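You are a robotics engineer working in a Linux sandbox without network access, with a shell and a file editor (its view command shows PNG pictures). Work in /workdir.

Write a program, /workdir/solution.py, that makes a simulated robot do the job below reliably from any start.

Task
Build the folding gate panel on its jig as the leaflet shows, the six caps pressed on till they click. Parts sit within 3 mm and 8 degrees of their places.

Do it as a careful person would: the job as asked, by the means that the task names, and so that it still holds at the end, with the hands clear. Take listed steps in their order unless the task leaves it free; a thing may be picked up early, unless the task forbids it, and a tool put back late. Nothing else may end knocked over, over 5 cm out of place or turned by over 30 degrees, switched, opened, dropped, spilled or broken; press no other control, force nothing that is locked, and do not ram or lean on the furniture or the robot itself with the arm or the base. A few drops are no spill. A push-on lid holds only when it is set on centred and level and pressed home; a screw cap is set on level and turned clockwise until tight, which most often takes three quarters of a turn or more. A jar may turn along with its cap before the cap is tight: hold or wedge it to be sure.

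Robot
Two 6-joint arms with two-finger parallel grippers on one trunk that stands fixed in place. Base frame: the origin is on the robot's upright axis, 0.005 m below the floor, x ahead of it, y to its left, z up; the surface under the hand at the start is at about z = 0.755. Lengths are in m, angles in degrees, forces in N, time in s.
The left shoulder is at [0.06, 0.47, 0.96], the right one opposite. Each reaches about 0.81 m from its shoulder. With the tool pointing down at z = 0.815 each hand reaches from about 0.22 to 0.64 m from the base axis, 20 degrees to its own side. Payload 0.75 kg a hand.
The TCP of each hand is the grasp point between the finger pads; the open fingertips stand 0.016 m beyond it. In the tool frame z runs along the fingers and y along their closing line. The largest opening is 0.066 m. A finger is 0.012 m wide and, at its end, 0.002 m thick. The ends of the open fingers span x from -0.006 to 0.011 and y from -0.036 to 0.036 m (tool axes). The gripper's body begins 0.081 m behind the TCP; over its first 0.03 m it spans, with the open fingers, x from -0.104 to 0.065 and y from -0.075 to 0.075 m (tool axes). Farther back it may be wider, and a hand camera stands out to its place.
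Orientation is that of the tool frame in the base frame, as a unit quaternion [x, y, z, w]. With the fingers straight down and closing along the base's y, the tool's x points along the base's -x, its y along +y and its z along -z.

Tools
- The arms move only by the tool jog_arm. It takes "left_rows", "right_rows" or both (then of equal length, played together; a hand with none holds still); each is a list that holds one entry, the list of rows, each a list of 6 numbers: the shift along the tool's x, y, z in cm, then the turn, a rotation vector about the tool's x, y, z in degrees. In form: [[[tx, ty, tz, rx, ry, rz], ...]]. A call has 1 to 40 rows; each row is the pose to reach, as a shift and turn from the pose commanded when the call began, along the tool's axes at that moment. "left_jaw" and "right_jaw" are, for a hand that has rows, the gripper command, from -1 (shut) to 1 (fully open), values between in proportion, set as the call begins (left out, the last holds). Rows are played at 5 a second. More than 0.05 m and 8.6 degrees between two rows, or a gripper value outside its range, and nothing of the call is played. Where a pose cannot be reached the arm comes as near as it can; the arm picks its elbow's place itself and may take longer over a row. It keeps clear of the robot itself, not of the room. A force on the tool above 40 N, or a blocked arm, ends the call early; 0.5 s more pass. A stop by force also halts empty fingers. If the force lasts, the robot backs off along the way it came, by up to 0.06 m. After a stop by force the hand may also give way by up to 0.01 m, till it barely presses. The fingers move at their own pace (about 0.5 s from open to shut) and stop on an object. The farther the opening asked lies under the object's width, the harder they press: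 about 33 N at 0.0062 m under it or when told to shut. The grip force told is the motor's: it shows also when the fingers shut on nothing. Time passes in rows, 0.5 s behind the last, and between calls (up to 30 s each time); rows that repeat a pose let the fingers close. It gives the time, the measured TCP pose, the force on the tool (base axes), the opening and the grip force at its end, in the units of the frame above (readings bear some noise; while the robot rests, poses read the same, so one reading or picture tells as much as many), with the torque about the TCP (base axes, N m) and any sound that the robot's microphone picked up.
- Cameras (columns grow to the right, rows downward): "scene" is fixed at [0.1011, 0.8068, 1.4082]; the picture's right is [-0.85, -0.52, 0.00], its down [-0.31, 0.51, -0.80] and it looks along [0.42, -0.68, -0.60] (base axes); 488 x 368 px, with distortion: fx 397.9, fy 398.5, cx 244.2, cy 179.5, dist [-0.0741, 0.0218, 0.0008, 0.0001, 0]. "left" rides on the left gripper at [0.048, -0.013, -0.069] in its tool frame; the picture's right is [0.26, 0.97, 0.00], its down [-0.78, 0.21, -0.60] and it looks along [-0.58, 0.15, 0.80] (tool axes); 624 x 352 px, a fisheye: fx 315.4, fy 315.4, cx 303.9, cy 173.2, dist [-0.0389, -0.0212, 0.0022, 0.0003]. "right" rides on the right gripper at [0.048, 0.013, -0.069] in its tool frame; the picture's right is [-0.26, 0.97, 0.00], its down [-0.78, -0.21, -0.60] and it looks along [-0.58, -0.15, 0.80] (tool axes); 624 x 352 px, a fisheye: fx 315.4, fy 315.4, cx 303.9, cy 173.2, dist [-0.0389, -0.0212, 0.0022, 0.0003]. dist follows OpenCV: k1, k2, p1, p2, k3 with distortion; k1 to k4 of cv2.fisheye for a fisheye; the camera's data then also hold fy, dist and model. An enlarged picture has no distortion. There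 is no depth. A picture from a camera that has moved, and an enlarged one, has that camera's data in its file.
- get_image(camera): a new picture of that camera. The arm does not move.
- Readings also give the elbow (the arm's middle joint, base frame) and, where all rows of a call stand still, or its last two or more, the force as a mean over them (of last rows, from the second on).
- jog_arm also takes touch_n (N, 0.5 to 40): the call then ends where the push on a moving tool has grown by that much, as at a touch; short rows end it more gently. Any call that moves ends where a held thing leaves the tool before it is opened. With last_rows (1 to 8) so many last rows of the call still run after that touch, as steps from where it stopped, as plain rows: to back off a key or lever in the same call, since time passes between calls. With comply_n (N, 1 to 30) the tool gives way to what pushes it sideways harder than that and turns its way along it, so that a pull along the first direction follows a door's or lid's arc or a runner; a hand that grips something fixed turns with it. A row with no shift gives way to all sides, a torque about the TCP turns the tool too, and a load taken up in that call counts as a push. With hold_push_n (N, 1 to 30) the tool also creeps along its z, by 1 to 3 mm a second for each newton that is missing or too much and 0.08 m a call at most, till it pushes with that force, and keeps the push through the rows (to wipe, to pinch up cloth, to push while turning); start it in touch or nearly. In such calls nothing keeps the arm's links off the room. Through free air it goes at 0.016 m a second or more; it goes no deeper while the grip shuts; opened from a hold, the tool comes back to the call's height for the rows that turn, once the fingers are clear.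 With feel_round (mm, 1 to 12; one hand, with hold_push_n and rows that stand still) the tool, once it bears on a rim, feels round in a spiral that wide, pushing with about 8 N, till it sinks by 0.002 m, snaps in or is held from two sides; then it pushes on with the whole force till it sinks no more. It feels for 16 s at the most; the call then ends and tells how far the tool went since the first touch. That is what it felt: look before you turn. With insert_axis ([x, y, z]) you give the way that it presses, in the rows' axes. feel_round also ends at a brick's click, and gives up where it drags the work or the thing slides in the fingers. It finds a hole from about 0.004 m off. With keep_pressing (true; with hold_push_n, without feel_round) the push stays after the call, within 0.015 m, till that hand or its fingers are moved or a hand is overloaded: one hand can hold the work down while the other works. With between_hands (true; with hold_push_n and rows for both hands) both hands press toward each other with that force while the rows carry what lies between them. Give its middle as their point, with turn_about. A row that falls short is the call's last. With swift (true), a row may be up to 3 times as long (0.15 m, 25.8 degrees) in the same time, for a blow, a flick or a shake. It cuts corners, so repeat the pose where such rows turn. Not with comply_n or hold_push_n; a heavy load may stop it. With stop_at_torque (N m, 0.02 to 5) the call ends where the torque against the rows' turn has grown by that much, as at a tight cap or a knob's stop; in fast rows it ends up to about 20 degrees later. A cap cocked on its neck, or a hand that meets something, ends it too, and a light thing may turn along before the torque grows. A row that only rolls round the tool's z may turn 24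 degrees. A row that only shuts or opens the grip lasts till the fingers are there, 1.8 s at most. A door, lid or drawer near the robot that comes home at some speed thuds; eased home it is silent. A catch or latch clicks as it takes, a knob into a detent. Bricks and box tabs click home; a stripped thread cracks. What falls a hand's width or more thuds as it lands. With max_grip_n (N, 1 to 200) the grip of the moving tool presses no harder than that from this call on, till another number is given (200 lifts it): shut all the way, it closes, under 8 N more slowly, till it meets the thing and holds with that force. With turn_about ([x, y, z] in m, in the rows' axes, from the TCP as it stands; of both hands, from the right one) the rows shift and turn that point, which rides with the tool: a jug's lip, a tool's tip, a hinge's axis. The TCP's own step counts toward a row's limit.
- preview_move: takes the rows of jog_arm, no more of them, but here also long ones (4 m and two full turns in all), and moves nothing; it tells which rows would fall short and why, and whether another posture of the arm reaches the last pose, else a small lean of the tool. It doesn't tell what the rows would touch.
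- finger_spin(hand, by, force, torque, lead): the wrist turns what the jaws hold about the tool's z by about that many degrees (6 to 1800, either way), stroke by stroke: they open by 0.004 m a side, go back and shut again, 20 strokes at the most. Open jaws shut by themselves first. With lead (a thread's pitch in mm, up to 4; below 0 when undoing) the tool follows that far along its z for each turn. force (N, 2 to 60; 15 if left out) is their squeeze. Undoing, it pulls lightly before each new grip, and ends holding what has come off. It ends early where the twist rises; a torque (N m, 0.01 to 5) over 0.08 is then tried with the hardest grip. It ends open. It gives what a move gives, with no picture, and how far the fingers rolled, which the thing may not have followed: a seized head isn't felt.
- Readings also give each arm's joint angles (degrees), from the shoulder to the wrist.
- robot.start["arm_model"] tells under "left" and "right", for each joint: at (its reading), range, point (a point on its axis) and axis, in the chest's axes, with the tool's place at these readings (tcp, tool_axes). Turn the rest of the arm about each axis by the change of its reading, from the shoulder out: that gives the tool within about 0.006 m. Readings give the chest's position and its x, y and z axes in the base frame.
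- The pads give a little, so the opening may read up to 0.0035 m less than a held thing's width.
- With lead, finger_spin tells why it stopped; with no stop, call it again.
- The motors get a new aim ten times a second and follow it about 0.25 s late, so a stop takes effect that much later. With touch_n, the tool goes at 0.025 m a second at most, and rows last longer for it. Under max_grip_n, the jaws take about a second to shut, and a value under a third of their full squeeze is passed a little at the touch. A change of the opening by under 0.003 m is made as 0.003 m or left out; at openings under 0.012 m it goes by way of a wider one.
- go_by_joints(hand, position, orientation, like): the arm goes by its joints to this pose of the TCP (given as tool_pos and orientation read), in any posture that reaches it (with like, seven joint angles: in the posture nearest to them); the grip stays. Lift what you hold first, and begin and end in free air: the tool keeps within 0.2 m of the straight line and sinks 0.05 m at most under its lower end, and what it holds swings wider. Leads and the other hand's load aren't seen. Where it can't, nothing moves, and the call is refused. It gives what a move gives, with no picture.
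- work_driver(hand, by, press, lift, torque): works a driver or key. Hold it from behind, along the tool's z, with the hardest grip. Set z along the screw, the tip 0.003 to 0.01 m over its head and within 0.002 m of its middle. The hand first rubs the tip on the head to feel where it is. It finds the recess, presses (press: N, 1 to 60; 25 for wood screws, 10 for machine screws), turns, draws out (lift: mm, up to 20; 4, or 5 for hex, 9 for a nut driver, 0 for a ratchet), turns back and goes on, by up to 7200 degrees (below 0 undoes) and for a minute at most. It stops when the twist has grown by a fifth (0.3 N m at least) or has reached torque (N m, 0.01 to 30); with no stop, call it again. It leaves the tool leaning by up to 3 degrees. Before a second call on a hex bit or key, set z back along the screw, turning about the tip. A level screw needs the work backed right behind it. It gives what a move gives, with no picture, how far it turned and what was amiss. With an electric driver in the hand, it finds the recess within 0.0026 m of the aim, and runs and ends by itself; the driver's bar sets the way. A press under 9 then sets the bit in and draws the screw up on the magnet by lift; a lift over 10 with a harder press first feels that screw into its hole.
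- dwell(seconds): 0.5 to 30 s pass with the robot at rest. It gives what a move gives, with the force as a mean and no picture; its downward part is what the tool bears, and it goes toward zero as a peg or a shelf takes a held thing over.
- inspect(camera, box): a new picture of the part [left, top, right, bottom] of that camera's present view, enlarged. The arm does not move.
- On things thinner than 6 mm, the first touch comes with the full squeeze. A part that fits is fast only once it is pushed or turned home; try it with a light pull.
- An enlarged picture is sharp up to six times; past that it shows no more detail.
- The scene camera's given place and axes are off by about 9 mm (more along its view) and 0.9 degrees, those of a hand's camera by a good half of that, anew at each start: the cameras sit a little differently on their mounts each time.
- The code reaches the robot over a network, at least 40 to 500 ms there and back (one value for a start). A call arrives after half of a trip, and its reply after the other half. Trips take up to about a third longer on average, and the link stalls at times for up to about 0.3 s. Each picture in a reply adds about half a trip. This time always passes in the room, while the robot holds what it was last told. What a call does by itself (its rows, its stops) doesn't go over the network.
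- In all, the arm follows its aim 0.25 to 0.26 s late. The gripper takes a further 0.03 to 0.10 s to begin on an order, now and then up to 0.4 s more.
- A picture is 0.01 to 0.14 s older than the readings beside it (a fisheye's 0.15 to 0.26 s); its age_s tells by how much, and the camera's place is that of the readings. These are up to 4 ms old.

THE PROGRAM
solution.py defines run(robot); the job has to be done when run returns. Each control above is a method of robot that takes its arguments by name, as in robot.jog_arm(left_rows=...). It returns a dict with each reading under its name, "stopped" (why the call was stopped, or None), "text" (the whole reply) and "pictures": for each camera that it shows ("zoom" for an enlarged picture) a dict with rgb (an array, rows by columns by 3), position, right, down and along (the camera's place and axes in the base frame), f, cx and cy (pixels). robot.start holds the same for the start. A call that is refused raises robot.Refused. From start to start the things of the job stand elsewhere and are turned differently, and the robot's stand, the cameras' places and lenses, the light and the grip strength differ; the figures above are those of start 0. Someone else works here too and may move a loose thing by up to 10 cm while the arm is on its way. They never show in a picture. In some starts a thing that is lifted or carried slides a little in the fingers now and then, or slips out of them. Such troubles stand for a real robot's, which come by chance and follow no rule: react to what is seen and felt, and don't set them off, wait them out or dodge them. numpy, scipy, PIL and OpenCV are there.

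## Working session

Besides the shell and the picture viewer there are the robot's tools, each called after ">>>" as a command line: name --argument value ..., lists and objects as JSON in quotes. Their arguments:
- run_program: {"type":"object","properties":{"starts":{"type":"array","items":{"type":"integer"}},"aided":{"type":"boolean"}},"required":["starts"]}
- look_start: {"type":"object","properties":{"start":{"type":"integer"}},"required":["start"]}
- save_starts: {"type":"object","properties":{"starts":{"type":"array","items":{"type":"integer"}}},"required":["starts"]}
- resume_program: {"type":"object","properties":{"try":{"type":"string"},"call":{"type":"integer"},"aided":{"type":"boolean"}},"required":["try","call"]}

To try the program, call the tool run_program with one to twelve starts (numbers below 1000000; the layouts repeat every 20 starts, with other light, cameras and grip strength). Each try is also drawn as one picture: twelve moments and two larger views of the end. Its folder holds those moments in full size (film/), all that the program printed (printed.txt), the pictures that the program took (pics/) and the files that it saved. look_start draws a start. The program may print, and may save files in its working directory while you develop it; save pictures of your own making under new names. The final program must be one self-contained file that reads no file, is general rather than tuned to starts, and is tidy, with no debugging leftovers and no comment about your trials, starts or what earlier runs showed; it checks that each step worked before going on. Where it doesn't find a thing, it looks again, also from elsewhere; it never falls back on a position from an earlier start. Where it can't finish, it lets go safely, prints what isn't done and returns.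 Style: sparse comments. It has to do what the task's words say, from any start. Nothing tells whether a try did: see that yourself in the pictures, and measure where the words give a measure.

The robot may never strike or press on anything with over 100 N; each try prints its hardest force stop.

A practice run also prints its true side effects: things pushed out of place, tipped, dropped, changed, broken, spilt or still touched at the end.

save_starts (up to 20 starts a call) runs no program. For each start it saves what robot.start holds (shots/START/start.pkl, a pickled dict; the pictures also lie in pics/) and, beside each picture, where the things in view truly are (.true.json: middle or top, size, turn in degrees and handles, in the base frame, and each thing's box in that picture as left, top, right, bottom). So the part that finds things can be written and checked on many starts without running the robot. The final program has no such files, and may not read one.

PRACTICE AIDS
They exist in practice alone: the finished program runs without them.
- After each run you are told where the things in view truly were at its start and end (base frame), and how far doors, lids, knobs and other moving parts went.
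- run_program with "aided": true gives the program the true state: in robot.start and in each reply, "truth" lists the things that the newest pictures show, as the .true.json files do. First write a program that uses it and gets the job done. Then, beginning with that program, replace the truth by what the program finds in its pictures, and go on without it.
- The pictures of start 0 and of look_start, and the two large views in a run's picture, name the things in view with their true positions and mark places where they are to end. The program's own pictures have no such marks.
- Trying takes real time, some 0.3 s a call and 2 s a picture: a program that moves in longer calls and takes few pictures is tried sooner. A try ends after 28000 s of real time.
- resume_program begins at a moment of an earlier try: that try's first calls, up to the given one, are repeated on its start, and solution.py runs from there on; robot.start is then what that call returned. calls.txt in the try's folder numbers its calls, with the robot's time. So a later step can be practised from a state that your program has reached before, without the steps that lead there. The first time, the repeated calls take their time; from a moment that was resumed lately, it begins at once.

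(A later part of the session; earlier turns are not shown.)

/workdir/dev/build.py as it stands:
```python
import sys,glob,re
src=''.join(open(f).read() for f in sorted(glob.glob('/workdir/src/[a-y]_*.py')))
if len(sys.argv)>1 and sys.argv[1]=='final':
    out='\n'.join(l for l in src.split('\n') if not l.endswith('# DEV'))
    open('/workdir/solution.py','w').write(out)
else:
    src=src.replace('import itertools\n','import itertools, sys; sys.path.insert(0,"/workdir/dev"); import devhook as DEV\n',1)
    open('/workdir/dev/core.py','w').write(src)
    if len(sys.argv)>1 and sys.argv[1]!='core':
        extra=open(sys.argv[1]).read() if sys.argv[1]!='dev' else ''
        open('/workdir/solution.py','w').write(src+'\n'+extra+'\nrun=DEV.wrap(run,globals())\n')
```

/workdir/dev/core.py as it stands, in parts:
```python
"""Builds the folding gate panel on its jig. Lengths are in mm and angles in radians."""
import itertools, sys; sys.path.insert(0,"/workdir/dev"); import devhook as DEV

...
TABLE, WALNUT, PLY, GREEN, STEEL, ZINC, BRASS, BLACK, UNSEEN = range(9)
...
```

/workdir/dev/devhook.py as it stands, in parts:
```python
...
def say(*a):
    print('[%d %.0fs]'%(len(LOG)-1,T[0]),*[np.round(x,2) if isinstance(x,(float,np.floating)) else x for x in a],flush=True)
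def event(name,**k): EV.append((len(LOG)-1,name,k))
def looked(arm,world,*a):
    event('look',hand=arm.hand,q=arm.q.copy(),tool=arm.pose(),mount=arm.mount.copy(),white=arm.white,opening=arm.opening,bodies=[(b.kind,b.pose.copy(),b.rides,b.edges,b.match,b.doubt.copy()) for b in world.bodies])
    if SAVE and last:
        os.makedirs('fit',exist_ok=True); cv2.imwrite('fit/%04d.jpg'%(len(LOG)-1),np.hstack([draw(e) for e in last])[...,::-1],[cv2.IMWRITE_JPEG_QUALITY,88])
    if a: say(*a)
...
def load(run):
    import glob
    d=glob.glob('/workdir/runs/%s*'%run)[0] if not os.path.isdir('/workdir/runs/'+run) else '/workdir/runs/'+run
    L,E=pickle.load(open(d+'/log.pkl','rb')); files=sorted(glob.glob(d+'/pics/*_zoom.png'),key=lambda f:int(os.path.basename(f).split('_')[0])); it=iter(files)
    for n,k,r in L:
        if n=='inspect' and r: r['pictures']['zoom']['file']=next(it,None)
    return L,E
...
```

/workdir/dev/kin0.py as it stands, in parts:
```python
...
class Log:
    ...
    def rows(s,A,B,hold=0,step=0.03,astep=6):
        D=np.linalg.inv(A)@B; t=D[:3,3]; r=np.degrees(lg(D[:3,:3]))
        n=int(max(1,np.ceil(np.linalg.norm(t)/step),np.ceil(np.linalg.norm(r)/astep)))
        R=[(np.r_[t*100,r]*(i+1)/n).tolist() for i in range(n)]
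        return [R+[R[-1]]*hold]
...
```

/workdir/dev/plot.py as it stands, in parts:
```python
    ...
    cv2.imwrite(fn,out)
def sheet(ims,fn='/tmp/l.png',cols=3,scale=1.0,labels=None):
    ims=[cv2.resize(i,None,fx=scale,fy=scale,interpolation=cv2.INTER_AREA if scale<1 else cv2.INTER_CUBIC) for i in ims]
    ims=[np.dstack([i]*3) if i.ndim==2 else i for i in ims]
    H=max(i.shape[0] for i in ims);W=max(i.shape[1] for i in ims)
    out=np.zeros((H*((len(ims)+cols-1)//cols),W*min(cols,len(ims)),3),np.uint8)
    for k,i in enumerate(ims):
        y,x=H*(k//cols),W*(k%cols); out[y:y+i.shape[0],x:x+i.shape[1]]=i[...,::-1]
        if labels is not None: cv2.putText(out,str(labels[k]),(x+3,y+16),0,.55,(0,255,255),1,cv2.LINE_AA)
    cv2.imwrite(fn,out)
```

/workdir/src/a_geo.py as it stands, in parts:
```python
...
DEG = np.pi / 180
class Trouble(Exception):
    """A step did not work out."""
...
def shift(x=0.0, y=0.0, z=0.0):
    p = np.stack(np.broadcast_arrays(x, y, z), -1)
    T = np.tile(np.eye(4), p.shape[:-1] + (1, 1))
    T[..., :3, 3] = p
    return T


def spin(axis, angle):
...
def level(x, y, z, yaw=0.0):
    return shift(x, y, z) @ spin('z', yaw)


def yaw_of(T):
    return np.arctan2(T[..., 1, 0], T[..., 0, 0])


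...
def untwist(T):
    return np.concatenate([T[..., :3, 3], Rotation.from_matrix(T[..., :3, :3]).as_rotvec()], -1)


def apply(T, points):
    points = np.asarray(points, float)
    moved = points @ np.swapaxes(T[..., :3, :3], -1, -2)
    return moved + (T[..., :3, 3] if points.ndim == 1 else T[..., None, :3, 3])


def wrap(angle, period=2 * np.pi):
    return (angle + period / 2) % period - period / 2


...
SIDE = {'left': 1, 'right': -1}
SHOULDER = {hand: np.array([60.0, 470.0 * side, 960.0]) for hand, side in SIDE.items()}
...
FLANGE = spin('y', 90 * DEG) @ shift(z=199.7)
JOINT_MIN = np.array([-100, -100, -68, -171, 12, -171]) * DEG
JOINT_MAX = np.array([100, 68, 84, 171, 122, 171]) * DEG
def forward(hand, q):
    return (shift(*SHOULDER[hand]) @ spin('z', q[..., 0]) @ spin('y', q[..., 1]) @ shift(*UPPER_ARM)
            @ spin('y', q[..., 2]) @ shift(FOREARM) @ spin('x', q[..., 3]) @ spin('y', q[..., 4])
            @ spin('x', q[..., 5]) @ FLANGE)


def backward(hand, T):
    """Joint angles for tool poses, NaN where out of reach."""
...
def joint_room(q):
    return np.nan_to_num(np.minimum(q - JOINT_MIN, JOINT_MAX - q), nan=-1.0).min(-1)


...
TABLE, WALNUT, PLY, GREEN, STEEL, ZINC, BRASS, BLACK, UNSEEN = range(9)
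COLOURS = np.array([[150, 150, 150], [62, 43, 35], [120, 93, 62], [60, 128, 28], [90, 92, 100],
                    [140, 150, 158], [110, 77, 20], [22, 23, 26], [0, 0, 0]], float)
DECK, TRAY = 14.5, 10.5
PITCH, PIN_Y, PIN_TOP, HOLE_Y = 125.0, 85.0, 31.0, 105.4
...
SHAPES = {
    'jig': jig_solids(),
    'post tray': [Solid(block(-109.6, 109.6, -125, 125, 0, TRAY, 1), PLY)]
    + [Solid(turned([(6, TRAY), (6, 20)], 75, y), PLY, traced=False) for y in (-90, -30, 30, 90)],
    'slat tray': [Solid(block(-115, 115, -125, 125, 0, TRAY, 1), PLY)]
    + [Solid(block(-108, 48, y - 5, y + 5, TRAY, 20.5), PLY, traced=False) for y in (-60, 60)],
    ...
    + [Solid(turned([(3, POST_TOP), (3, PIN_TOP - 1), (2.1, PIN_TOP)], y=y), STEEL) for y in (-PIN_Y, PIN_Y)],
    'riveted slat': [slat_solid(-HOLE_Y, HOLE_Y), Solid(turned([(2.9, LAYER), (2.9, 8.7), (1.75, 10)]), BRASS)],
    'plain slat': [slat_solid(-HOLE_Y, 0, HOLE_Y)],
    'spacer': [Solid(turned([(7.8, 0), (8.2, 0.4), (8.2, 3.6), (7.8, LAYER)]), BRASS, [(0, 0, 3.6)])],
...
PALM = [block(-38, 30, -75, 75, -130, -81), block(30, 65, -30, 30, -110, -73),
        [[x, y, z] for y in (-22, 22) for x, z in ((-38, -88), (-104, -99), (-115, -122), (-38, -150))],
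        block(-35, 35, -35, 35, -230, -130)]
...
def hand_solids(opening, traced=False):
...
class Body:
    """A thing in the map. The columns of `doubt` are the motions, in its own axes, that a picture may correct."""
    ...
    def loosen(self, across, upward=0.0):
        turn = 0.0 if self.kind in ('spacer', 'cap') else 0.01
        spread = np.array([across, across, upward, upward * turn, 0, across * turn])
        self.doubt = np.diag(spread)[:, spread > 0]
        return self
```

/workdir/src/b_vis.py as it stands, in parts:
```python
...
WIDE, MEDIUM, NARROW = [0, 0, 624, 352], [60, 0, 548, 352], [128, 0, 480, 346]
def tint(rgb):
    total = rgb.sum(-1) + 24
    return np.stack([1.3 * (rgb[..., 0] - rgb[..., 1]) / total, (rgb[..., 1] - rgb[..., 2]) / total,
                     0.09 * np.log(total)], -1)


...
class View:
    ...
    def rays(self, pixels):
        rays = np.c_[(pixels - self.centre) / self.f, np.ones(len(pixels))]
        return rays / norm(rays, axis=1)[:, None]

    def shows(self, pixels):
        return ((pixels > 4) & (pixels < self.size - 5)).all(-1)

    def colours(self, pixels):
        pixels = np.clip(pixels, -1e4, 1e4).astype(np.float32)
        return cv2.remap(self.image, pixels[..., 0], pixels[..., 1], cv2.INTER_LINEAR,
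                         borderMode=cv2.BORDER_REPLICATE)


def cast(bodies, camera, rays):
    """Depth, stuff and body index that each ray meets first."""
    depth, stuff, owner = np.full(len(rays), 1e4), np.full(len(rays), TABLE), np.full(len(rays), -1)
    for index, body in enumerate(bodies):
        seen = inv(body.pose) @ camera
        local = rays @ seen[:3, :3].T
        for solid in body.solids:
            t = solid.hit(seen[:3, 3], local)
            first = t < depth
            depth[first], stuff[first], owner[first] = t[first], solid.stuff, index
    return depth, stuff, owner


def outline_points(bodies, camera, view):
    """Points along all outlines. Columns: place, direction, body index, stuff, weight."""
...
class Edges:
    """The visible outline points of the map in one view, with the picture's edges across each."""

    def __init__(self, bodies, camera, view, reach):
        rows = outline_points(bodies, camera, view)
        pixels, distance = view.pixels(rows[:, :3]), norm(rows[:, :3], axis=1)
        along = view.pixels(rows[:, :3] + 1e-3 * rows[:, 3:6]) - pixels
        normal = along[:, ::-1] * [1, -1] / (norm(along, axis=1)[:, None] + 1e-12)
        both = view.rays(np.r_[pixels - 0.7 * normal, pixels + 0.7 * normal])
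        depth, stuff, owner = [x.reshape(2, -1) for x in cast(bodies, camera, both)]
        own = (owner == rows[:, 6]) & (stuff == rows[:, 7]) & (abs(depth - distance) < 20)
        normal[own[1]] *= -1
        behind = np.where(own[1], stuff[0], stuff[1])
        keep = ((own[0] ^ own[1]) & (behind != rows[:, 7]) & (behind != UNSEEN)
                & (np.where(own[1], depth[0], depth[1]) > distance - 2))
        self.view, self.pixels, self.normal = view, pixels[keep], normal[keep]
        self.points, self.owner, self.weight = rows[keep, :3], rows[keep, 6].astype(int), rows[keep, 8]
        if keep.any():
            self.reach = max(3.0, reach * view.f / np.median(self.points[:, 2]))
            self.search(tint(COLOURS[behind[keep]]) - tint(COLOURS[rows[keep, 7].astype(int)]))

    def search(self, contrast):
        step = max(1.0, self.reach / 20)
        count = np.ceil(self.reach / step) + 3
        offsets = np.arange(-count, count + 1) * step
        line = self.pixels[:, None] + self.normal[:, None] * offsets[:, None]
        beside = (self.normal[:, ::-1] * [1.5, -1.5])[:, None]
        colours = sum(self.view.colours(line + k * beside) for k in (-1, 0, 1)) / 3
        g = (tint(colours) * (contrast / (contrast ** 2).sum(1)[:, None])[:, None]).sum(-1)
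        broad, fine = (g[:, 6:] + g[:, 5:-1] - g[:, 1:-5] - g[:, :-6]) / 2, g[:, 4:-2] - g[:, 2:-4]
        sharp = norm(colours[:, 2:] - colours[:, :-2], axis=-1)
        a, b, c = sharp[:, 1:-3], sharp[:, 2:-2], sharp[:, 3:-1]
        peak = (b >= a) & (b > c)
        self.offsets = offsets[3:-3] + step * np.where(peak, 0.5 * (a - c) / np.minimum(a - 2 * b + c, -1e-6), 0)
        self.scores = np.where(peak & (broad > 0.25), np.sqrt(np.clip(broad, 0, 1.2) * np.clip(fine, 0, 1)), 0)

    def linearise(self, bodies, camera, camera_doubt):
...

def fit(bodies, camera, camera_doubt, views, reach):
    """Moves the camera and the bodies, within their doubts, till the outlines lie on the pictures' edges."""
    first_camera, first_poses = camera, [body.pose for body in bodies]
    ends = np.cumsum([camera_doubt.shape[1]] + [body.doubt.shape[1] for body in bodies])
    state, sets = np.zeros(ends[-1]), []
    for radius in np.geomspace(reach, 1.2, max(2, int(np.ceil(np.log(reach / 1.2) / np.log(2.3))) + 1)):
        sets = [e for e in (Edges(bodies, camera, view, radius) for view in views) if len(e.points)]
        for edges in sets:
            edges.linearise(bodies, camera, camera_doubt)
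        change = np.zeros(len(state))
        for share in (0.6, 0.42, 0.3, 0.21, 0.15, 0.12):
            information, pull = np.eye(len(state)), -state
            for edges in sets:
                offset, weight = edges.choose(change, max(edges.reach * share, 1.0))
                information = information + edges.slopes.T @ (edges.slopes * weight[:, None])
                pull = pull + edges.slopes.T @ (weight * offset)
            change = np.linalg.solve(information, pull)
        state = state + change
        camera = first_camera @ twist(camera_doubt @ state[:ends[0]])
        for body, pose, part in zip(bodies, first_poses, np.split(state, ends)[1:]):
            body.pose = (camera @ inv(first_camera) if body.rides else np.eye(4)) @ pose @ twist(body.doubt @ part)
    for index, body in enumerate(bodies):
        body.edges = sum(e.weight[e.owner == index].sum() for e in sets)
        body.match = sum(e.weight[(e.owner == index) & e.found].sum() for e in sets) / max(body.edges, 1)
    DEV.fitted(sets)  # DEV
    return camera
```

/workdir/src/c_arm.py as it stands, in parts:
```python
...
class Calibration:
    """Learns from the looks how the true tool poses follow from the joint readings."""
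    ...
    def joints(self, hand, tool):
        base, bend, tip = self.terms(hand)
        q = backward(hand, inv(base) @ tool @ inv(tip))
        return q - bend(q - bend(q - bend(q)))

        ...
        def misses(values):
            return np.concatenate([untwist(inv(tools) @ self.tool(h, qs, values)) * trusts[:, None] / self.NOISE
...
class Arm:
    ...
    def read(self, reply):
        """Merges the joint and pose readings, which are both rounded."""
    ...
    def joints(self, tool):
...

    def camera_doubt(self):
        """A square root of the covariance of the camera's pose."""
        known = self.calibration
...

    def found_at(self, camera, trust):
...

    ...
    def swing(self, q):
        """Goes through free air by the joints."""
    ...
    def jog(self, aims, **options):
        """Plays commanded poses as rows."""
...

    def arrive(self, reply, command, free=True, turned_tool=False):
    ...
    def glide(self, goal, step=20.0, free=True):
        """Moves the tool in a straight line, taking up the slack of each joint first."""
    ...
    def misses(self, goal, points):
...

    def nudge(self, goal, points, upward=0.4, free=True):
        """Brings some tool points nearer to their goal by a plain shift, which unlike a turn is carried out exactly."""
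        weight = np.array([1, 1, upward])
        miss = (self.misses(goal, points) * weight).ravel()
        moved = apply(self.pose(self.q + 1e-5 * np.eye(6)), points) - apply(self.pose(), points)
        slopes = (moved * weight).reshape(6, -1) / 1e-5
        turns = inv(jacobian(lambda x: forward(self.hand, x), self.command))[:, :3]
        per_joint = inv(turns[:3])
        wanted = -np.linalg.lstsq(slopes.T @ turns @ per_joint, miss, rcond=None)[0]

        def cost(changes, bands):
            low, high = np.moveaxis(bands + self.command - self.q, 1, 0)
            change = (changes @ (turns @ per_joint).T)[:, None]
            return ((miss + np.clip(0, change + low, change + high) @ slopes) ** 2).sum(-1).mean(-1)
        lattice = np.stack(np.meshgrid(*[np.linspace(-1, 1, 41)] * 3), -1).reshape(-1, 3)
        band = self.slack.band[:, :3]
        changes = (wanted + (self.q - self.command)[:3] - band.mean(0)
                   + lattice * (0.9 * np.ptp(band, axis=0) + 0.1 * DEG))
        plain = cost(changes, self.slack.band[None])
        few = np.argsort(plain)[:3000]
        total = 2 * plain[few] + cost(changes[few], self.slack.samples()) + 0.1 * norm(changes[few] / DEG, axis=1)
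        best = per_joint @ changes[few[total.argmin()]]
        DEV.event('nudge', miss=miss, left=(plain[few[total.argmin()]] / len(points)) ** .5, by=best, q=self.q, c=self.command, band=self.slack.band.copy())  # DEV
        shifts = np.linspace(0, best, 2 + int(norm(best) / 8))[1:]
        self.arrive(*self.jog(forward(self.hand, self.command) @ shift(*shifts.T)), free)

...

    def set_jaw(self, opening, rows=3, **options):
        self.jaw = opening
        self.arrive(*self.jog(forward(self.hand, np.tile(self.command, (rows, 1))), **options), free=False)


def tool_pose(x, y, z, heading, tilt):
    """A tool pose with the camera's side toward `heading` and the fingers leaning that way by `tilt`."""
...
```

```bash
cd /workdir/src; python - <<'E'
s=open('c_arm.py').read()
s=s.replace('''    def nudge(self, goal, points, upward=0.4, free=True):
        """Brings some tool points nearer to their goal by a plain shift, which unlike a turn is carried out exactly."""
''','''    def best_shift(self, goal, points, upward=0.4):
        """The shift of the command that brings some tool points nearest to their goal, and how near."""
''')
a=s.index("        best = per_joint @ changes[few[total.argmin()]]");b=s.index('    def set_jaw')
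s=s[:a]+'''        best = few[total.argmin()]
        return per_joint @ changes[best], np.sqrt(plain[best] / len(points))

    def nudge(self, by, free=True):
        shifts = np.linspace(0, by, 2 + int(norm(by) / 8))[1:]
        self.arrive(*self.jog(forward(self.hand, self.command) @ shift(*shifts.T)), free)

    def settle(self, goal, points, within, height=1.5, tries=10):
        """Corrects till the points are that near their goal. Plain shifts are more exact than moves that turn."""
        nudges = 0
        for _ in range(tries):
            miss = self.misses(goal, points)
            DEV.event('settle', miss=miss)  # DEV
            if norm(miss[:, :2], axis=1).max() < within and abs(miss[:, 2].mean()) < height:
                return True
            by, left = self.best_shift(goal, points, min(0.4, within / height))
            if left < 0.85 * within and nudges < 3:
                DEV.event('nudge', left=left)  # DEV
                self.nudge(by)
                nudges += 1
            else:
                DEV.event('glide')  # DEV
                self.glide(goal)
                nudges = 0
            within *= 1.04
        return False

'''+s[b:]
open('c_arm.py','w').write(s)
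s=open('b_vis.py').read()
s=s.replace("self.search(tint(COLOURS[behind[keep]]) - tint(COLOURS[rows[keep, 7].astype(int)]))","self.search(rows[keep, 7].astype(int), behind[keep])").replace("def search(self, contrast):","def search(self, stuff, behind):")
a=s.index("        g = (tint(colours) * (contrast");b=s.index("        sharp = norm(")
s=s[:a]+s[b:]
s=s.replace("""        self.scores = np.where(peak & (broad > 0.25), np.sqrt(np.clip(broad, 0, 1.2) * np.clip(fine, 0, 1)), 0)
""","""        tints = tint(colours)

        def score(inside):
            contrast = tint(COLOURS[behind]) - tint(inside)
            g = (tints * (contrast / np.maximum((contrast ** 2).sum(1), 0.04 ** 2)[:, None])[:, None]).sum(-1)
            broad, fine = (g[:, 6:] + g[:, 5:-1] - g[:, 1:-5] - g[:, :-6]) / 2, g[:, 4:-2] - g[:, 2:-4]
            return np.where(peak & (broad > 0.25), np.sqrt(np.clip(broad, 0, 1.2) * np.clip(fine, 0, 1)), 0)
        self.scores = np.maximum(score(COLOURS[stuff]), 0.7 * score(GLARING[stuff]))
""")
s+='''

def likeness(rgb, stuffs):
    """How likely each pixel is to show one of these stuffs."""
    known = tint(np.r_[COLOURS[:UNSEEN], GLARING[:UNSEEN]]).astype(np.float32)
    miss = (((tint(rgb)[..., None, :] - known) / np.float32([0.03, 0.03, 0.04])) ** 2).sum(-1)
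    odds = (1 + miss / 4) ** -4
    return odds[..., np.isin(np.arange(len(known)) % UNSEEN, stuffs)].sum(-1) / odds.sum(-1)


def spot(kind, view, camera, cover, z, centre, span, count):
    """The likeliest poses for a thing at height z, by its colour and shape in the picture as seen from above."""
    solid = SHAPES[kind][0]
    stuffs = {PLY: (PLY, GREEN, BRASS), ZINC: (ZINC, TABLE)}.get(solid.stuff, (solid.stuff,))
    width, length, top = np.ptp(solid.points, axis=0)
    cell = 5.0 if width > 50 else 1.5 if length > 50 else 1.0
    line = np.arange(-span, span, cell)
    grid = np.stack(np.broadcast_arrays(centre[0] + line, centre[1] + line[:, None], z + top), -1)
    pixels = view.pixels(apply(inv(camera), grid))
    coarse = np.stack(np.meshgrid(*[np.arange(2, n, 4) for n in view.size]), -1)
    hidden = (cast(cover, camera, view.rays(coarse.reshape(-1, 2)))[2] >= 0).reshape(coarse.shape[:2])
    column, row = np.moveaxis(np.clip(pixels // 4, 0, view.size // 4 - 1).astype(int), -1, 0)
    evidence = (2 * likeness(view.colours(pixels), stuffs) - 1) * (view.shows(pixels) & ~hidden[row, column])
    half = int(solid.radius / cell) + 5
    found = []
    for yaw in np.arange(0, 180, 5 if width > 50 else 3 if length > 50 else 180) * DEG:
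        corners = (apply(spin('z', yaw), solid.points)[:, :2] / cell + half).round().astype(np.int32)
        inside = cv2.fillConvexPoly(np.zeros((2 * half + 1,) * 2, np.float32), cv2.convexHull(corners), 1)
        around = cv2.dilate(inside, cv2.getStructuringElement(cv2.MORPH_ELLIPSE, (9, 9))) - inside
        score = cv2.filter2D(evidence.astype(np.float32), -1, (inside / inside.sum() - around / around.sum()) / 2,
                             borderType=cv2.BORDER_CONSTANT)
        peaks = (score == cv2.dilate(score, np.ones((11, 11)))) & (score > 0.15)
        found += [(s, level(x, y, z, yaw)) for s, (x, y, _) in zip(score[peaks], grid[peaks])]
    poses = []
    for _, pose in sorted(found, key=lambda f: -f[0]):
        steps = [inv(other) @ pose for other in poses]
        if not any((abs(s[:2, 3]) < [0.7 * width, 0.7 * length]).all() and abs(wrap(yaw_of(s), np.pi)) < 30 * DEG
                   for s in steps):
            poses.append(pose)
            if len(poses) == count:
                break
    return poses
'''
open('b_vis.py','w').write(s)
s=open('a_geo.py').read()
s=s.replace("DECK, TRAY =","""GLARING = np.array([[150, 150, 150], [80, 58, 48], [120, 93, 62], [130, 185, 100], [170, 172, 178],
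                    [140, 150, 158], [215, 185, 110], [45, 46, 52], [0, 0, 0]], float)
DECK, TRAY =""")
open('a_geo.py','w').write(s)
E
cat > d_map.py <<'E'


# ---------------------------------------------------------------- the bench

TABLE_Z = 755.0
TRAYS = ('post tray', 'slat tray')
PARTS = {'post': 3, 'riveted slat': 2, 'plain slat': 2, 'spacer': 4, 'cap': 6}


def family(kind):
    return kind.split()[-1]


class Relief:
    """Heights of some bodies on a 1 mm grid."""

    CORNER = np.array([-200.0, -1300.0])

    def __init__(self, bodies, margin=0):
        self.grid = np.full((1300, 2600), TABLE_Z, np.float32)
        clouds = [apply(body.pose, solid.points) for body in bodies for solid in body.solids]
        for cloud in sorted(clouds, key=lambda c: c[:, 2].max()):
            corners = (cloud[:, :2] - self.CORNER)[:, ::-1].round().astype(np.int32)
            cv2.fillConvexPoly(self.grid, cv2.convexHull(np.ascontiguousarray(corners)), cloud[:, 2].max())
        if margin:
            self.grid = cv2.dilate(self.grid, cv2.getStructuringElement(cv2.MORPH_ELLIPSE, (2 * margin + 1,) * 2))

    def under(self, points):
        cells = np.clip((points[..., :2] - self.CORNER).round(), 0, np.subtract(self.grid.shape, 1)).astype(int)
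        return self.grid[cells[..., 0], cells[..., 1]]


class Bench:
    """The map of the things on the table, and the two arms that look at them."""

    def __init__(self, robot):
        calibration = Calibration()
        self.arms = [Arm(robot, hand, calibration) for hand in SIDE]
        self.bodies, self.jig = [], None
        self.parked = set()

    def all(self, *kinds):
        return [body for body in self.bodies if body.kind in kinds or family(body.kind) in kinds]

    def nearest_arm(self, place):
        return min(self.arms, key=lambda arm: norm(SHOULDER[arm.hand][:2] - place[:2]))

    def park(self, arm):
        if arm not in self.parked:
            self.rise(arm)
            arm.swing(backward(arm.hand, tool_pose(320, 450 * SIDE[arm.hand], 1090, np.pi, 0)))
            self.parked.add(arm)

    def rise(self, arm, height=110.0):
        """Lifts the tool straight up, and draws it in where the arm is too short for that."""
        tool = arm.pose()
        lift = TABLE_Z + height - tool[2, 3]
        inward = (SHOULDER[arm.hand] - tool[:3, 3])[:2]
        if lift > 15:
            goals = shift(*(np.arange(0, 80, 10)[:, None] * inward / norm(inward)).T, lift) @ tool
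            room = joint_room(arm.joints(goals))
            arm.glide(goals[np.minimum(room, 0).argmax()])

    def travel(self, arm, tool):
        """Takes one arm to a pose above the table, with the other out of its way."""
        for other in self.arms:
            if other is not arm:
                self.park(other)
        self.parked.discard(arm)
        q = arm.joints(tool)
        if joint_room(q) < -4 * DEG:
            raise Trouble(f'the {arm.hand} arm cannot reach there')
        self.rise(arm, min(110.0, tool[2, 3] - TABLE_Z))
        for stop in route(arm, q):
            arm.swing(stop)

    def hover(self, arm, place, height, turn=0.0):
        """Puts the camera where it looks down on a place, which it sees best just ahead of the fingers."""
        outward = place[:2] - SHOULDER[arm.hand][:2]
        bearing = np.arctan2(outward[1], outward[0])
        aside, back = [g.ravel() for g in np.meshgrid(np.arange(-90, 91, 10) * DEG, np.arange(0.25 * height, 500, 20))]
        heading = bearing + aside
        tools = tool_pose(place[0] - back * np.cos(heading), place[1] - back * np.sin(heading),
                          TABLE_Z + height - 85, heading, 35 * DEG)
        q = arm.joints(tools)
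        cost = (back / 50 + abs(aside - turn) + 0.3 * abs(q - arm.q).max(1) + 100 * (joint_room(q) < 0)
                + (intrusion(self, tools[:, None, :3, 3], 60) if self.jig else 0))
        self.travel(arm, tools[np.nanargmin(cost)])

    def hand(self, arm, traced=False):
        hand = Body('hand', arm.pose(), hand_solids(arm.opening, traced))
        hand.rides = not traced
        return hand

    def look(self, arm, reach=0.0, views=None):
        """Corrects the arm's pose, the map and the hold on a part by new pictures. Tells whether they fit the map."""
        views = views or arm.views(WIDE, NARROW)
        camera, doubt = arm.pose() @ arm.mount, arm.camera_doubt()
        if arm.held:
            arm.held.pose = arm.pose() @ arm.hold
        height = max(camera[2, 3] - TABLE_Z, 100)
        reach = max(reach, 3, 1.5 * norm([doubt[0] + height * doubt[4], doubt[1] - height * doubt[3]]))
        before = [body.pose for body in self.bodies]
        for body in self.bodies:
            if body is not self.jig and not body.doubt.size and norm(body.place - camera[:3, 3]) < 120 + 1.5 * height:
                body.loosen(0.7)
        for wider in (1, 3):
            found = fit(self.bodies + [self.hand(arm)], camera, doubt * wider, views, reach * wider)
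            fixed = [body for body in self.bodies if not body.rides]
            edges, matched = sum(b.edges for b in fixed), sum(b.edges * b.match for b in fixed)
            good = matched > max(20, 0.45 * edges)
            if good:
                arm.found_at(found, min(1.0, matched / 200))
                if arm.held:
                    arm.hold = inv(arm.pose()) @ arm.held.pose
            for body, pose in zip(self.bodies, before):
                if not good or (body.match < 0.35 and not body.rides):
                    body.pose = pose
            DEV.looked(arm, self, 'look', arm.hand[0], 'reach %.0f match %.0f/%.0f' % (reach, matched, edges), 'cam', untwist(inv(camera) @ found) / [1, 1, 1, DEG, DEG, DEG])  # DEV
            if good:
                break
        for body in self.bodies:
            body.doubt = np.zeros((6, 0))
        return good

    def get_bearings(self, arm):
        """Finds the open fingers and the jig in the camera of an arm whose pose is only roughly known."""
        arm.set_jaw(66.0, rows=1)
        side = SIDE[arm.hand]
        places = [self.jig.place] * 3 if self.jig else [[470, 60 * side], [470, 480 * side], [250, 850 * side]]
        for place, turn in zip(places, (0.6 * side, 0.0, -0.6 * side)):
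            self.hover(arm, np.array(place, float), 400, turn)
            views = arm.views(WIDE, NARROW, MEDIUM)
            hand = self.hand(arm, traced=True)
            camera = fit([hand], hand.pose @ arm.mount, np.diag([4, 4, 4, 0.004, 0.004, 0.004]), views[1:2], 12)
            DEV.say('fingers', hand.match, hand.edges, untwist(inv(arm.mount) @ inv(hand.pose) @ camera)[:3], arm.white)  # DEV
            if hand.match < 0.6:
                continue
            arm.mount = inv(hand.pose) @ camera
            trials = []
            for pose in spot('jig', views[0], camera, [hand], TABLE_Z, camera[:2, 3], 550, 4):
                jig = Body('jig', pose).loosen(30)
                found = fit([jig, self.hand(arm)], camera, arm.camera_doubt(), views[1:], 45)
                trials.append((jig.match * (jig.edges > 150), jig, found))
            DEV.say('jig', [(round(j.match, 2), round(j.edges)) for _, j, _ in trials])  # DEV
            match, jig, found = max(trials, key=lambda t: t[0], default=(0, None, None))
            if match > 0.6:
                if not self.jig:
                    self.jig = jig.loosen(0)
                    self.bodies.append(jig)
                turns = [self.jig.pose @ spin('z', a) @ inv(jig.pose) for a in (0, np.pi)]
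                arm.found_at(min(turns, key=lambda T: abs(yaw_of(T))) @ found, 0.5)
                self.look(arm, views=views[1:])
                self.discover(arm, views[:1] + views[2:], parts=False)
                return True
        return False

    def ready(self, arm):
        if arm.seen_at is None and not self.get_bearings(arm):
            raise Trouble(f'the {arm.hand} camera does not find the jig')

    def try_out(self, arm, views, kinds, poses, reach):
        """The body, of those kinds and near those poses, that fits the pictures best, if any fits."""
        trials = []
        for kind, pose in itertools.product(kinds, poses):
            body = Body(kind, pose).loosen(reach)
            near = [b for b in self.bodies if not b.rides
                    and norm(b.place - body.place) < b.solids[0].radius + body.solids[0].radius + 20]
            fit([body, self.hand(arm)] + near, arm.pose() @ arm.mount, np.zeros((6, 0)), views, reach, only=0)
            trials.append(body)
        body = max(trials, key=lambda b: b.match - 5 / (b.edges + 10))
        DEV.event('try', kind=body.kind, pose=body.pose, all=[(round(b.match, 2), round(b.edges)) for b in trials])  # DEV
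        return body if body.match > 0.55 and body.edges > 25 else None

    def resting(self, kind, pose, relief):
        footprint = apply(pose, SHAPES[kind][0].points.max(0) * [0.5, 0.9, 0] * np.linspace(-1, 1, 41)[:, None])
        return shift(z=relief.under(footprint).max() - pose[2, 3]) @ pose

    def discover(self, arm, views, parts=True):
        """Adds to the map what the pictures show and it still lacks."""
        camera = arm.pose() @ arm.mount
        eye, hand = camera[:3, 3], self.hand(arm)
        height = eye[2] - TABLE_Z
        if len(self.all('tray')) < 2:
            for pose in spot('post tray', views[0], camera, [hand] + self.bodies, TABLE_Z, eye, 1.5 * height, 4):
                kinds = [kind for kind in TRAYS if not self.all(kind)]
                if kinds and all(norm(b.place - pose[:3, 3]) > 190 for b in self.all('jig', 'tray')):
                    face = apply(inv(camera) @ pose, np.dstack([*np.mgrid[-110:110:4, -110:110:4], np.full((55, 55), 20)]))
                    green = likeness(views[0].colours(views[0].pixels(face)), [GREEN]).mean()
                    tray = self.try_out(arm, views, [kinds[0 if green > 0.04 else -1]],
                                        [pose, pose @ spin('z', 90 * DEG)], 25)
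                    if tray and tray.edges > 60:
                        self.bodies.append(tray)
        for kinds, tray, z in ((['post'], 0, TRAY), (['plain slat', 'riveted slat'], 1, 20.5), (['spacer'], 0, 20.0),
                               (['cap'], 1, TRAY)) if parts else ():
            relief = Relief([b for b in self.bodies if not b.rides])
            if not self.lacking(*kinds) or not self.all(TRAYS[tray]):
                continue
            for pose in spot(kinds[0], views[0], camera, [hand], TABLE_Z + z, eye, 1.25 * height, 10):
                if not self.lacking(*kinds) or self.taken(kinds[0], pose):
                    continue
                rest = self.resting(kinds[0], pose, relief)[2, 3]
                on_tray = (abs(apply(inv(self.all(TRAYS[tray])[0].pose), pose[:3, 3])[:2]) < 105).all()
                drops = {round(pose[2, 3] - rest)} | ({0} if on_tray else set())
                ray = pose[:3, 3] + [0, 0, SHAPES[kinds[0]][0].middle[2]] - eye
                body = self.try_out(arm, views, self.lacking(*kinds),
                                    [shift(*(-ray / ray[2] * drop)) @ pose for drop in drops], 7)
                if body and not self.taken(body.kind, body.pose):
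                    self.bodies.append(body.loosen(0))
                    self.turn_tray(body)

    def turn_tray(self, part):
        """A tray's outline is the same both ways round, but its bars lie off its middle."""
        for tray in self.all(family(part.kind) + ' tray'):
            middle = apply(inv(tray.pose), np.mean([b.place for b in self.all(family(part.kind))], axis=0))
            if 10 < middle[0] < 100 and not any(b.slot for b in self.bodies):
                tray.pose = tray.pose @ spin('z', np.pi)

    def taken(self, kind, pose):
        """Whether a mapped part is already there."""
        for body in self.all(*PARTS):
            size = body.solids[0].points.max(0)[:2] + 4
            if ((abs(apply(inv(body.pose), pose[:3, 3])[:2]) < size).all() and not body.rides
                    and (body.slot is None or family(body.kind) == family(kind))):
                return True
        return False

    def lacking(self, *kinds):
        return [kind for kind in kinds or PARTS if len(self.all(kind)) < PARTS[kind]]

    def inspect(self, place, height=230.0, turn=0.0):
        arm = self.nearest_arm(place)
        self.ready(arm)
        self.hover(arm, place, height, turn)
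        if arm.jaw < 66:
            arm.set_jaw(66.0, rows=1)
        views = arm.views(MEDIUM, NARROW)
        for tray in self.all('tray'):
            tray.loosen(4)
        if self.look(arm, 8, views):
            self.discover(arm, views)

    def survey(self):
        for arm in self.arms:
            self.park(arm)
        if not any(self.get_bearings(arm) for arm in self.arms[::-1]):
            raise Trouble('the jig is not to be seen')
        bearing = np.arctan2(*self.jig.place[1::-1])
        for angle in (90, -90, 130, -130, 50, -50):
            if len(self.all('tray')) < 2:
                self.inspect(apply(level(*self.jig.place, bearing + angle * DEG), [280, 0, 0]), 360)
        if len(self.all('tray')) < 2:
            raise Trouble('a tray is not to be seen')
        for offset, turn in (((0, 0), 0), ((-70, 0), 0.7), ((0, -90), -0.7), ((0, 90), 0.7), ((70, 0), -0.7),
                             ((-150, -90), 0), ((-150, 90), 0)):
            for tray, kinds in (('slat tray', ('plain slat', 'riveted slat', 'cap')), ('post tray', ('post', 'spacer'))):
                if self.lacking(*kinds):
                    self.inspect(self.all(tray)[0].place[:2] + offset, turn=turn)
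        if self.lacking():
            raise Trouble('not all are to be seen of: ' + ', '.join(self.lacking()))


def intrusion(bench, points, margin=0.0):
    """How far each set of points reaches past the back of the jig, where the leaflet stands."""
    ahead = np.r_[bench.jig.place[:2] / norm(bench.jig.place[:2]), 0]
    back = (apply(bench.jig.pose, bench.jig.solids[0].points) @ ahead).max()
    depth = points @ ahead - back - 25 + margin - 0.2 * (points[..., 2] - TABLE_Z)
    return np.maximum(0, np.minimum(depth, 330 - abs(points @ [-ahead[1], ahead[0], 0]))).max(-1)


def route(arm, goal):
    """Stops for a move by the joints: over the top where the hand or its load would otherwise swing low."""
    reach = np.r_[np.concatenate(PALM), [[0, 0, 16]]]
    if arm.held:
        reach = np.r_[reach, apply(arm.hold, arm.held.solids[0].points)]
    path = np.linspace(arm.q, goal, 25)
    lowest = apply(arm.pose(path), reach)[..., 2].min(1)
    if lowest.min() > min(lowest[[0, -1]].min() - 10, TABLE_Z + 110):
        return [goal]
    stops = np.array([arm.q, goal])
    stops[:, 1:3] = np.array([0.0, 5.0]) * DEG
    stops = np.array([upright(arm, q, like) for q, like in zip(stops, (arm.q, goal))])
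    return [*stops, goal]


def upright(arm, q, like):
    """The joints that keep the wrist's place of one posture and the tool's orientation of another."""
    wrist = forward(arm.hand, like) @ inv(FLANGE)
    wrist[:3, 3] = (forward(arm.hand, q) @ inv(FLANGE))[:3, 3]
    return np.clip(backward(arm.hand, wrist @ FLANGE), JOINT_MIN, JOINT_MAX)
E
python - <<'E'
s=open('b_vis.py').read()
s=s.replace("def __init__(self, bodies, camera, view, reach):\n        rows = outline_points(bodies, camera, view)","def __init__(self, bodies, camera, view, reach, traced):\n        rows = outline_points(bodies[:traced], camera, view)")
s=s.replace("def fit(bodies, camera, camera_doubt, views, reach):","def fit(bodies, camera, camera_doubt, views, reach, traced=None):").replace("Edges(bodies, camera, view, radius)","Edges(bodies, camera, view, radius, traced)").replace("    for index, body in enumerate(bodies):\n        body.edges","    for index, body in enumerate(bodies[:traced]):\n        body.edges")
open('b_vis.py','w').write(s)
s=open('d_map.py').read().replace("only=0","traced=1");open('d_map.py','w').write(s)
E
cat > /tmp/t.py <<'E'
def run(robot):
    b=Bench(robot)
    try: b.survey()
    finally:
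        DEV.event('map',bodies=[(x.kind,x.pose) for x in b.bodies])
        print('\n'*40+'END',len(b.bodies),b.lacking())
E
cd ..; python dev/build.py /tmp/t.py
```

```text
(no output)
```

>>> run_program --starts '[19]' --aided true

```text
start 19: the program ran to its end; ended at 66 s after 49 calls; force stops 0; side effects: none; picture: runs/016_start19/film.png
truly, at the start (base frame, m): gate jig middle [0.453, 0.021, 0.754], turned -85.0 degrees; gate post middle [0.414, 0.303, 0.77], turned -74.0 degrees; gate post middle [0.401, 0.349, 0.77], turned -74.0 degrees; gate post middle [0.388, 0.396, 0.77], turned -74.0 degrees; riveted slat middle [0.454, -0.229, 0.77], turned -85.0 degrees; plain slat middle [0.451, -0.188, 0.767], turned -85.0 degrees; riveted slat middle [0.461, -0.31, 0.77], turned -85.0 degrees; plain slat middle [0.458, -0.27, 0.767], turned -85.0 degrees; brass spacer middle [0.343, 0.221, 0.766], turned -74.0 degrees; brass spacer middle [0.401, 0.237, 0.766], turned -74.0 degrees; brass spacer middle [0.459, 0.254, 0.766], turned -74.0 degrees; brass spacer middle [0.516, 0.27, 0.766], turned -74.0 degrees; press cap middle [0.518, -0.37, 0.762], turned -85.0 degrees; press cap middle [0.323, -0.323, 0.751], turned 24.0 degrees; press cap middle [0.445, -0.368, 0.762], turned 5.0 degrees; press cap middle [0.487, -0.364, 0.762], turned 5.0 degrees
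truly, at the end (base frame, m): gate jig middle [0.453, 0.021, 0.754], turned -85.0 degrees; gate post middle [0.414, 0.303, 0.77], turned -74.0 degrees; gate post middle [0.401, 0.349, 0.77], turned -74.0 degrees; gate post middle [0.388, 0.396, 0.77], turned -74.0 degrees; riveted slat middle [0.454, -0.229, 0.77], turned -85.0 degrees; plain slat middle [0.451, -0.188, 0.767], turned -85.0 degrees; riveted slat middle [0.461, -0.31, 0.77], turned -85.0 degrees; plain slat middle [0.458, -0.27, 0.767], turned -85.0 degrees; brass spacer middle [0.343, 0.221, 0.766], turned -74.0 degrees; brass spacer middle [0.401, 0.237, 0.766], turned -74.0 degrees; brass spacer middle [0.459, 0.254, 0.766], turned -74.0 degrees; brass spacer middle [0.516, 0.27, 0.766], turned -74.0 degrees; press cap middle [0.518, -0.37, 0.762], turned -85.0 degrees; press cap middle [0.323, -0.323, 0.751], turned 24.0 degrees; press cap middle [0.445, -0.368, 0.762], turned 5.0 degrees; press cap middle [0.487, -0.364, 0.762], turned 5.0 degrees
[9 7s] fingers 0.79 75.0 [2.36 1.21 9.18] [203. 191. 172.]
[9 7s] jig [(np.float64(0.9), 502), (np.float64(0.09), 528), (np.float64(0.27), 595), (np.float64(0.05), 556)]
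[9 7s] look r reach 3 match 451/502 cam [-0.03  0.02  0.    0.    0.   -0.  ]
[15 15s] fingers 0.97 71.0 [ 2.46 -3.2   3.16] [131. 126. 115.]
[15 15s] jig [(np.float64(0.89), 444), (np.float64(0.29), 479), (np.float64(0.04), 594), (np.float64(0.06), 549)]
[15 15s] look l reach 3 match 398/445 cam [-0.01 -0.08 -0.05 -0.01  0.    0.  ]
[18 19s] look l reach 13 match 293/357 cam [-4.07 -5.33  1.44 -0.55  0.66  0.12]
[22 27s] look r reach 17 match 281/373 cam [ 3.11  4.48 -5.47  1.17  0.99  0.23]
[25 32s] look r reach 8 match 303/750 cam [ 0.63 -1.93 -1.53 -0.12  0.1  -0.18]
[25 32s] look r reach 8 match 297/731 cam [ 9.59 -5.22 13.38 -1.37 -0.88 -1.09]
[29 38s] look l reach 9 match 900/1023 cam [ 4.22  2.87  0.43 -0.39 -0.15  0.17]
[33 44s] look r reach 8 match 270/727 cam [ 1.3  -1.2  -1.51 -0.28  0.14  0.03]
[33 44s] look r reach 8 match 250/660 cam [ 8.13  2.62 13.2  -0.09 -0.45 -0.25]
[37 49s] look l reach 8 match 797/887 cam [ 0.21  1.13 -0.64 -0.31 -0.18  0.14]
[41 55s] look r reach 9 match 224/626 cam [ 0.13 -1.32 -0.55  0.07  0.15  0.39]
[41 55s] look r reach 9 match 163/591 cam [ 7.15 -9.79  5.44  0.21 -0.19  0.66]
[45 59s] look l reach 8 match 890/1093 cam [0.66 1.7  1.77 0.91 0.69 0.57]
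[49 65s] look r reach 8 match 439/1029 cam [ 1.17  0.55 -0.36 -0.    0.05  0.17]
[49 65s] look r reach 8 match 695/1030 cam [-5.3  -4.    4.12 -1.23  2.24  0.52]








































END 20 []
real 64 s cpu 12 s
```

```bash
cd /workdir; python - <<'E'
s=open('dev/devhook.py').read()
s=s.replace("for x in a],flush=True)","for x in a],flush=True,file=open('dev.txt','a') if SAVE else None)")
open('dev/devhook.py','w').write(s)
E
cat > dev/show.py <<'E'
import sys,cv2,glob,numpy as np
run=sys.argv[1];sc=float(sys.argv[2]);ims=[]
for a in sys.argv[3:]:
    n,_,k=a.partition(':');im=cv2.imread('/workdir/runs/%s/fit/%04d.jpg'%(run,int(n)))
    P=[im[:,i:i+624] for i in range(0,im.shape[1],624)]
    for p in([P[int(k)]] if k else P):
        p=cv2.resize(p,None,fx=sc,fy=sc,interpolation=cv2.INTER_AREA);cv2.putText(p,a,(3,16),0,.55,(0,255,255),1,cv2.LINE_AA);ims.append(p)
c=min(len(ims),max(1,int(1600/ims[0].shape[1])))
if len(ims)==4 and c==3:c=2
while len(ims)%c: ims.append(ims[0]*0)
cv2.imwrite('/tmp/l.png',np.vstack([np.hstack(ims[i:i+c]) for i in range(0,len(ims),c)]))
E
python dev/show.py 016_start19 .8 25:0 29:1 49:0
```

```text
(no output)
```

View /tmp/l.png

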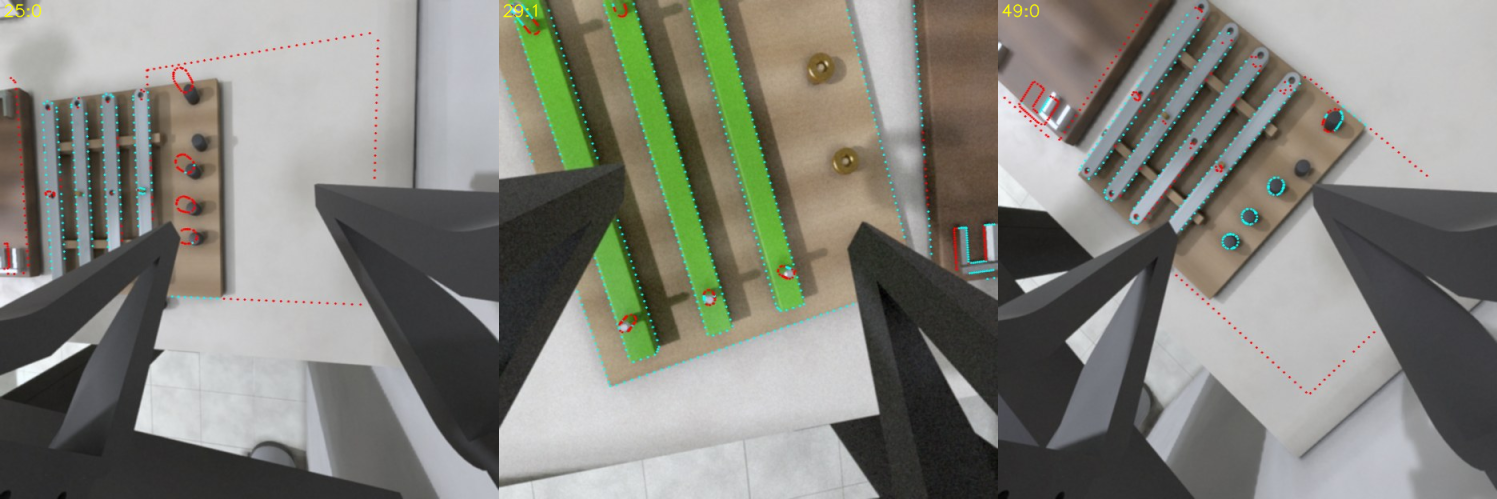

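```bash
cd /workdir/src; python - <<'E'
s=open('b_vis.py').read()
s=s.replace("""    evidence = (2 * likeness(view.colours(pixels), stuffs) - 1) * (view.shows(pixels) & ~hidden[row, column])
""","""    alike = likeness(view.colours(pixels), stuffs)
    if solid.stuff == PLY:
        alike = cv2.morphologyEx(alike, cv2.MORPH_CLOSE, np.ones((7, 7)))
    evidence = (2 * alike - 1) * (view.shows(pixels) & ~hidden[row, column])
""").replace("PLY: (PLY, GREEN, BRASS)","PLY: (PLY, GREEN, BRASS, WALNUT)")
s=s.replace("def spot(kind, view, camera, cover, z, centre, span, count):","def spot(kind, view, camera, cover, z, centre, span, count, elsewhere=()):").replace("    half = int(solid.radius / cell) + 5\n","""    for body in elsewhere:
        evidence[(abs(apply(inv(body.pose), grid)[..., :2]) < body.solids[0].points.max(0)[:2]).all(-1)] = -1
    half = int(solid.radius / cell) + 5
""")
open('b_vis.py','w').write(s)
s=open('d_map.py').read()
a=s.index("        if len(self.all('tray')) < 2:\n            for pose in spot");b=s.index("        for kinds, tray, z in")
s=s[:a]+"        self.discover_trays(arm, views)\n"+s[b:]
s=s.replace("    def discover(self, arm, views, parts=True):","""    def discover_trays(self, arm, views):
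        camera, view = arm.pose() @ arm.mount, views[0]
        face = np.dstack([*np.mgrid[-110:110:4, -110:110:4], np.full((55, 55), 20)])
        for pose in spot('post tray', view, camera, [self.hand(arm)], TABLE_Z, camera[:2, 3],
                         1.6 * (camera[2, 3] - TABLE_Z), 4, self.all('jig', 'tray')):
            green = likeness(view.colours(view.pixels(apply(inv(camera) @ pose, face))), [GREEN]).mean()
            kinds = [kind for kind in TRAYS if not self.all(kind)
                     and (self.all('post') or (green > 0.04) == (kind == 'post tray'))]
            if kinds and all(norm(b.place - pose[:3, 3]) > 190 for b in self.all('jig', 'tray')):
                tray = self.try_out(arm, views, kinds, [pose, pose @ spin('z', 90 * DEG)], 25)
                if tray and tray.match > 0.7 and tray.edges > 60 and self.visible(arm, view, tray) > 0.6:
                    self.bodies.append(tray.loosen(0))

    def visible(self, arm, view, body):
        \"\"\"The share of a body's top that is in the picture and not behind the hand.\"\"\"
        camera = arm.pose() @ arm.mount
        grid = np.array(list(itertools.product(np.linspace(-1, 1, 7), np.linspace(-1, 1, 7), [1])))
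        pixels = view.pixels(apply(inv(camera) @ body.pose, grid * body.solids[0].points.max(0)))
        return np.mean(view.shows(pixels) & (cast([self.hand(arm)], camera, view.rays(pixels))[2] < 0))

    def discover(self, arm, views):""").replace(" if parts else ():",":").replace("self.discover(arm, views[:1] + views[2:], parts=False)","self.discover_trays(arm, views[::2])")
s=s.replace("        self.discover_trays(arm, views)\n        for kinds","        if len(self.all('tray')) < 2:\n            self.discover_trays(arm, views)\n        for kinds")
open('d_map.py','w').write(s)
E
cd ..; python dev/build.py; cat > dev/offline.py <<'E'
import sys,json,glob,pickle; sys.path.insert(0,'/workdir/dev')
from core import *
def truth(s):
    T={}
    for f in glob.glob(f'/workdir/shots/{s%20}/pics/*.true.json'):
        d=json.load(open(f)); d=d if isinstance(d,list) else d.get('things',d)
        for t in d: T[(t['name'],tuple(np.round(t['centre'],3)))]=t
    return list(T.values())
class Fake:
    Refused=KeyError
    def __init__(s,n): s.start=pickle.load(open(f'/workdir/shots/{n}/start.pkl','rb'))
    def get_image(s,camera): return s.start
    def inspect(s,camera,box):
        p=s.start['pictures'][camera];f={0:145.5,60:237,128:416}[box[0]]
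        K=np.array([[p['f'],0,p['cx']-.5],[0,p['fy'],p['cy']-.5],[0,0,1]]);K2=np.array([[f,0,311.5],[0,f,311.5],[0,0,1]])
        m=cv2.fisheye.initUndistortRectifyMap(K,np.array(p['dist']),np.eye(3),K2,(624,624),cv2.CV_32FC1)
        return {'pictures':{'zoom':dict(rgb=cv2.remap(p['rgb'],*m,cv2.INTER_LINEAR),f=f,cx=312,cy=312)}}
if __name__=='__main__':
    Arm.set_jaw=lambda *a,**k:None; Bench.hover=lambda *a,**k:None; DEV.say=lambda *a:None
    for n in range(20):
        b=Bench(Fake(n));del DEV.EV[:];ok=[b.get_bearings(a) for a in b.arms[::-1]];T=truth(n);o=[]
        if b.jig:
            j=[t for t in T if 'jig' in t['name']][0];J=level(*np.multiply(j['centre'],1000),j['yaw']*DEG)
            M=min([J@spin('z',a)@inv(b.jig.pose) for a in(0,np.pi)],key=lambda T:abs(yaw_of(T)));o.append((J[:2,3]-b.jig.place[:2]).round())
            for t in b.all('tray'):
                P=[x for x in T if x['name'].endswith(t.kind[:4])];F=level(*np.mean([x['centre'] for x in P],0)*1000,P[0]['yaw']*DEG)
                D=inv(F)@M@t.pose;o+=[t.kind,D[:2,3].round(),round(wrap(yaw_of(D),np.pi)/DEG)]
        print(n,ok,*o,[max(e['all']) for _,k,e in DEV.EV if k=='try' and .4<max(e['all'])[0]<.8].__repr__().replace('np.float64',''))
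E
python dev/offline.py
```

```text
0 [True, True] [ 9. -1.] slat tray [31. -2.] -1 []
1 [True, False] [10.  7.] post tray [34. -2.] 0 slat tray [31.  2.] 0 [((0.79), 100), ((0.73), 82)]
2 [False, False] []
3 [False, True] [ 1. -5.] []
4 [True, True] [-1.  3.] slat tray [30.  1.] 0 [((0.65), 79), ((0.59), 79), ((0.57), 80)]
5 [True, True] [-13.   9.] slat tray [31. -1.] 0 [((0.69), 77), ((0.69), 77), ((0.62), 71)]
6 [True, True] [ 3. -0.] slat tray [31.  2.] 0 [((0.66), 64)]
7 [False, True] [ 2. -7.] [((0.51), 77), ((0.51), 77), ((0.48), 77)]
8 [False, True] [-1.  4.] post tray [33. -1.] 0 [((0.7), 74), ((0.49), 59)]
9 [False, True] [6. 1.] post tray [32. -0.] 1 [((0.76), 99)]
10 [False, True] [ 8. -5.] [((0.56), 82), ((0.6), 82), ((0.46), 78)]
11 [False, True] [ 9. 12.] post tray [33.  0.] 0 []
12 [False, True] [-1. -1.] [((0.53), 38)]
13 [True, True] [7. 5.] slat tray [31.  1.] 0 post tray [33. -2.] 0 []
14 [False, True] [4. 0.] post tray [34. -0.] 0 [((0.74), 102)]
15 [False, True] [6. 7.] []
16 [True, True] [-32.  12.] slat tray [31.  1.] 0 post tray [34. -2.] 0 [((0.71), 97)]
17 [False, True] [0. 2.] [((0.77), 79), ((0.77), 79)]
18 [False, True] [-8. -4.] [((0.44), 91)]
19 [False, True] [-0.  2.] post tray [ 65. -17.] 90 [((0.73), 67), ((0.59), 58)]
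```

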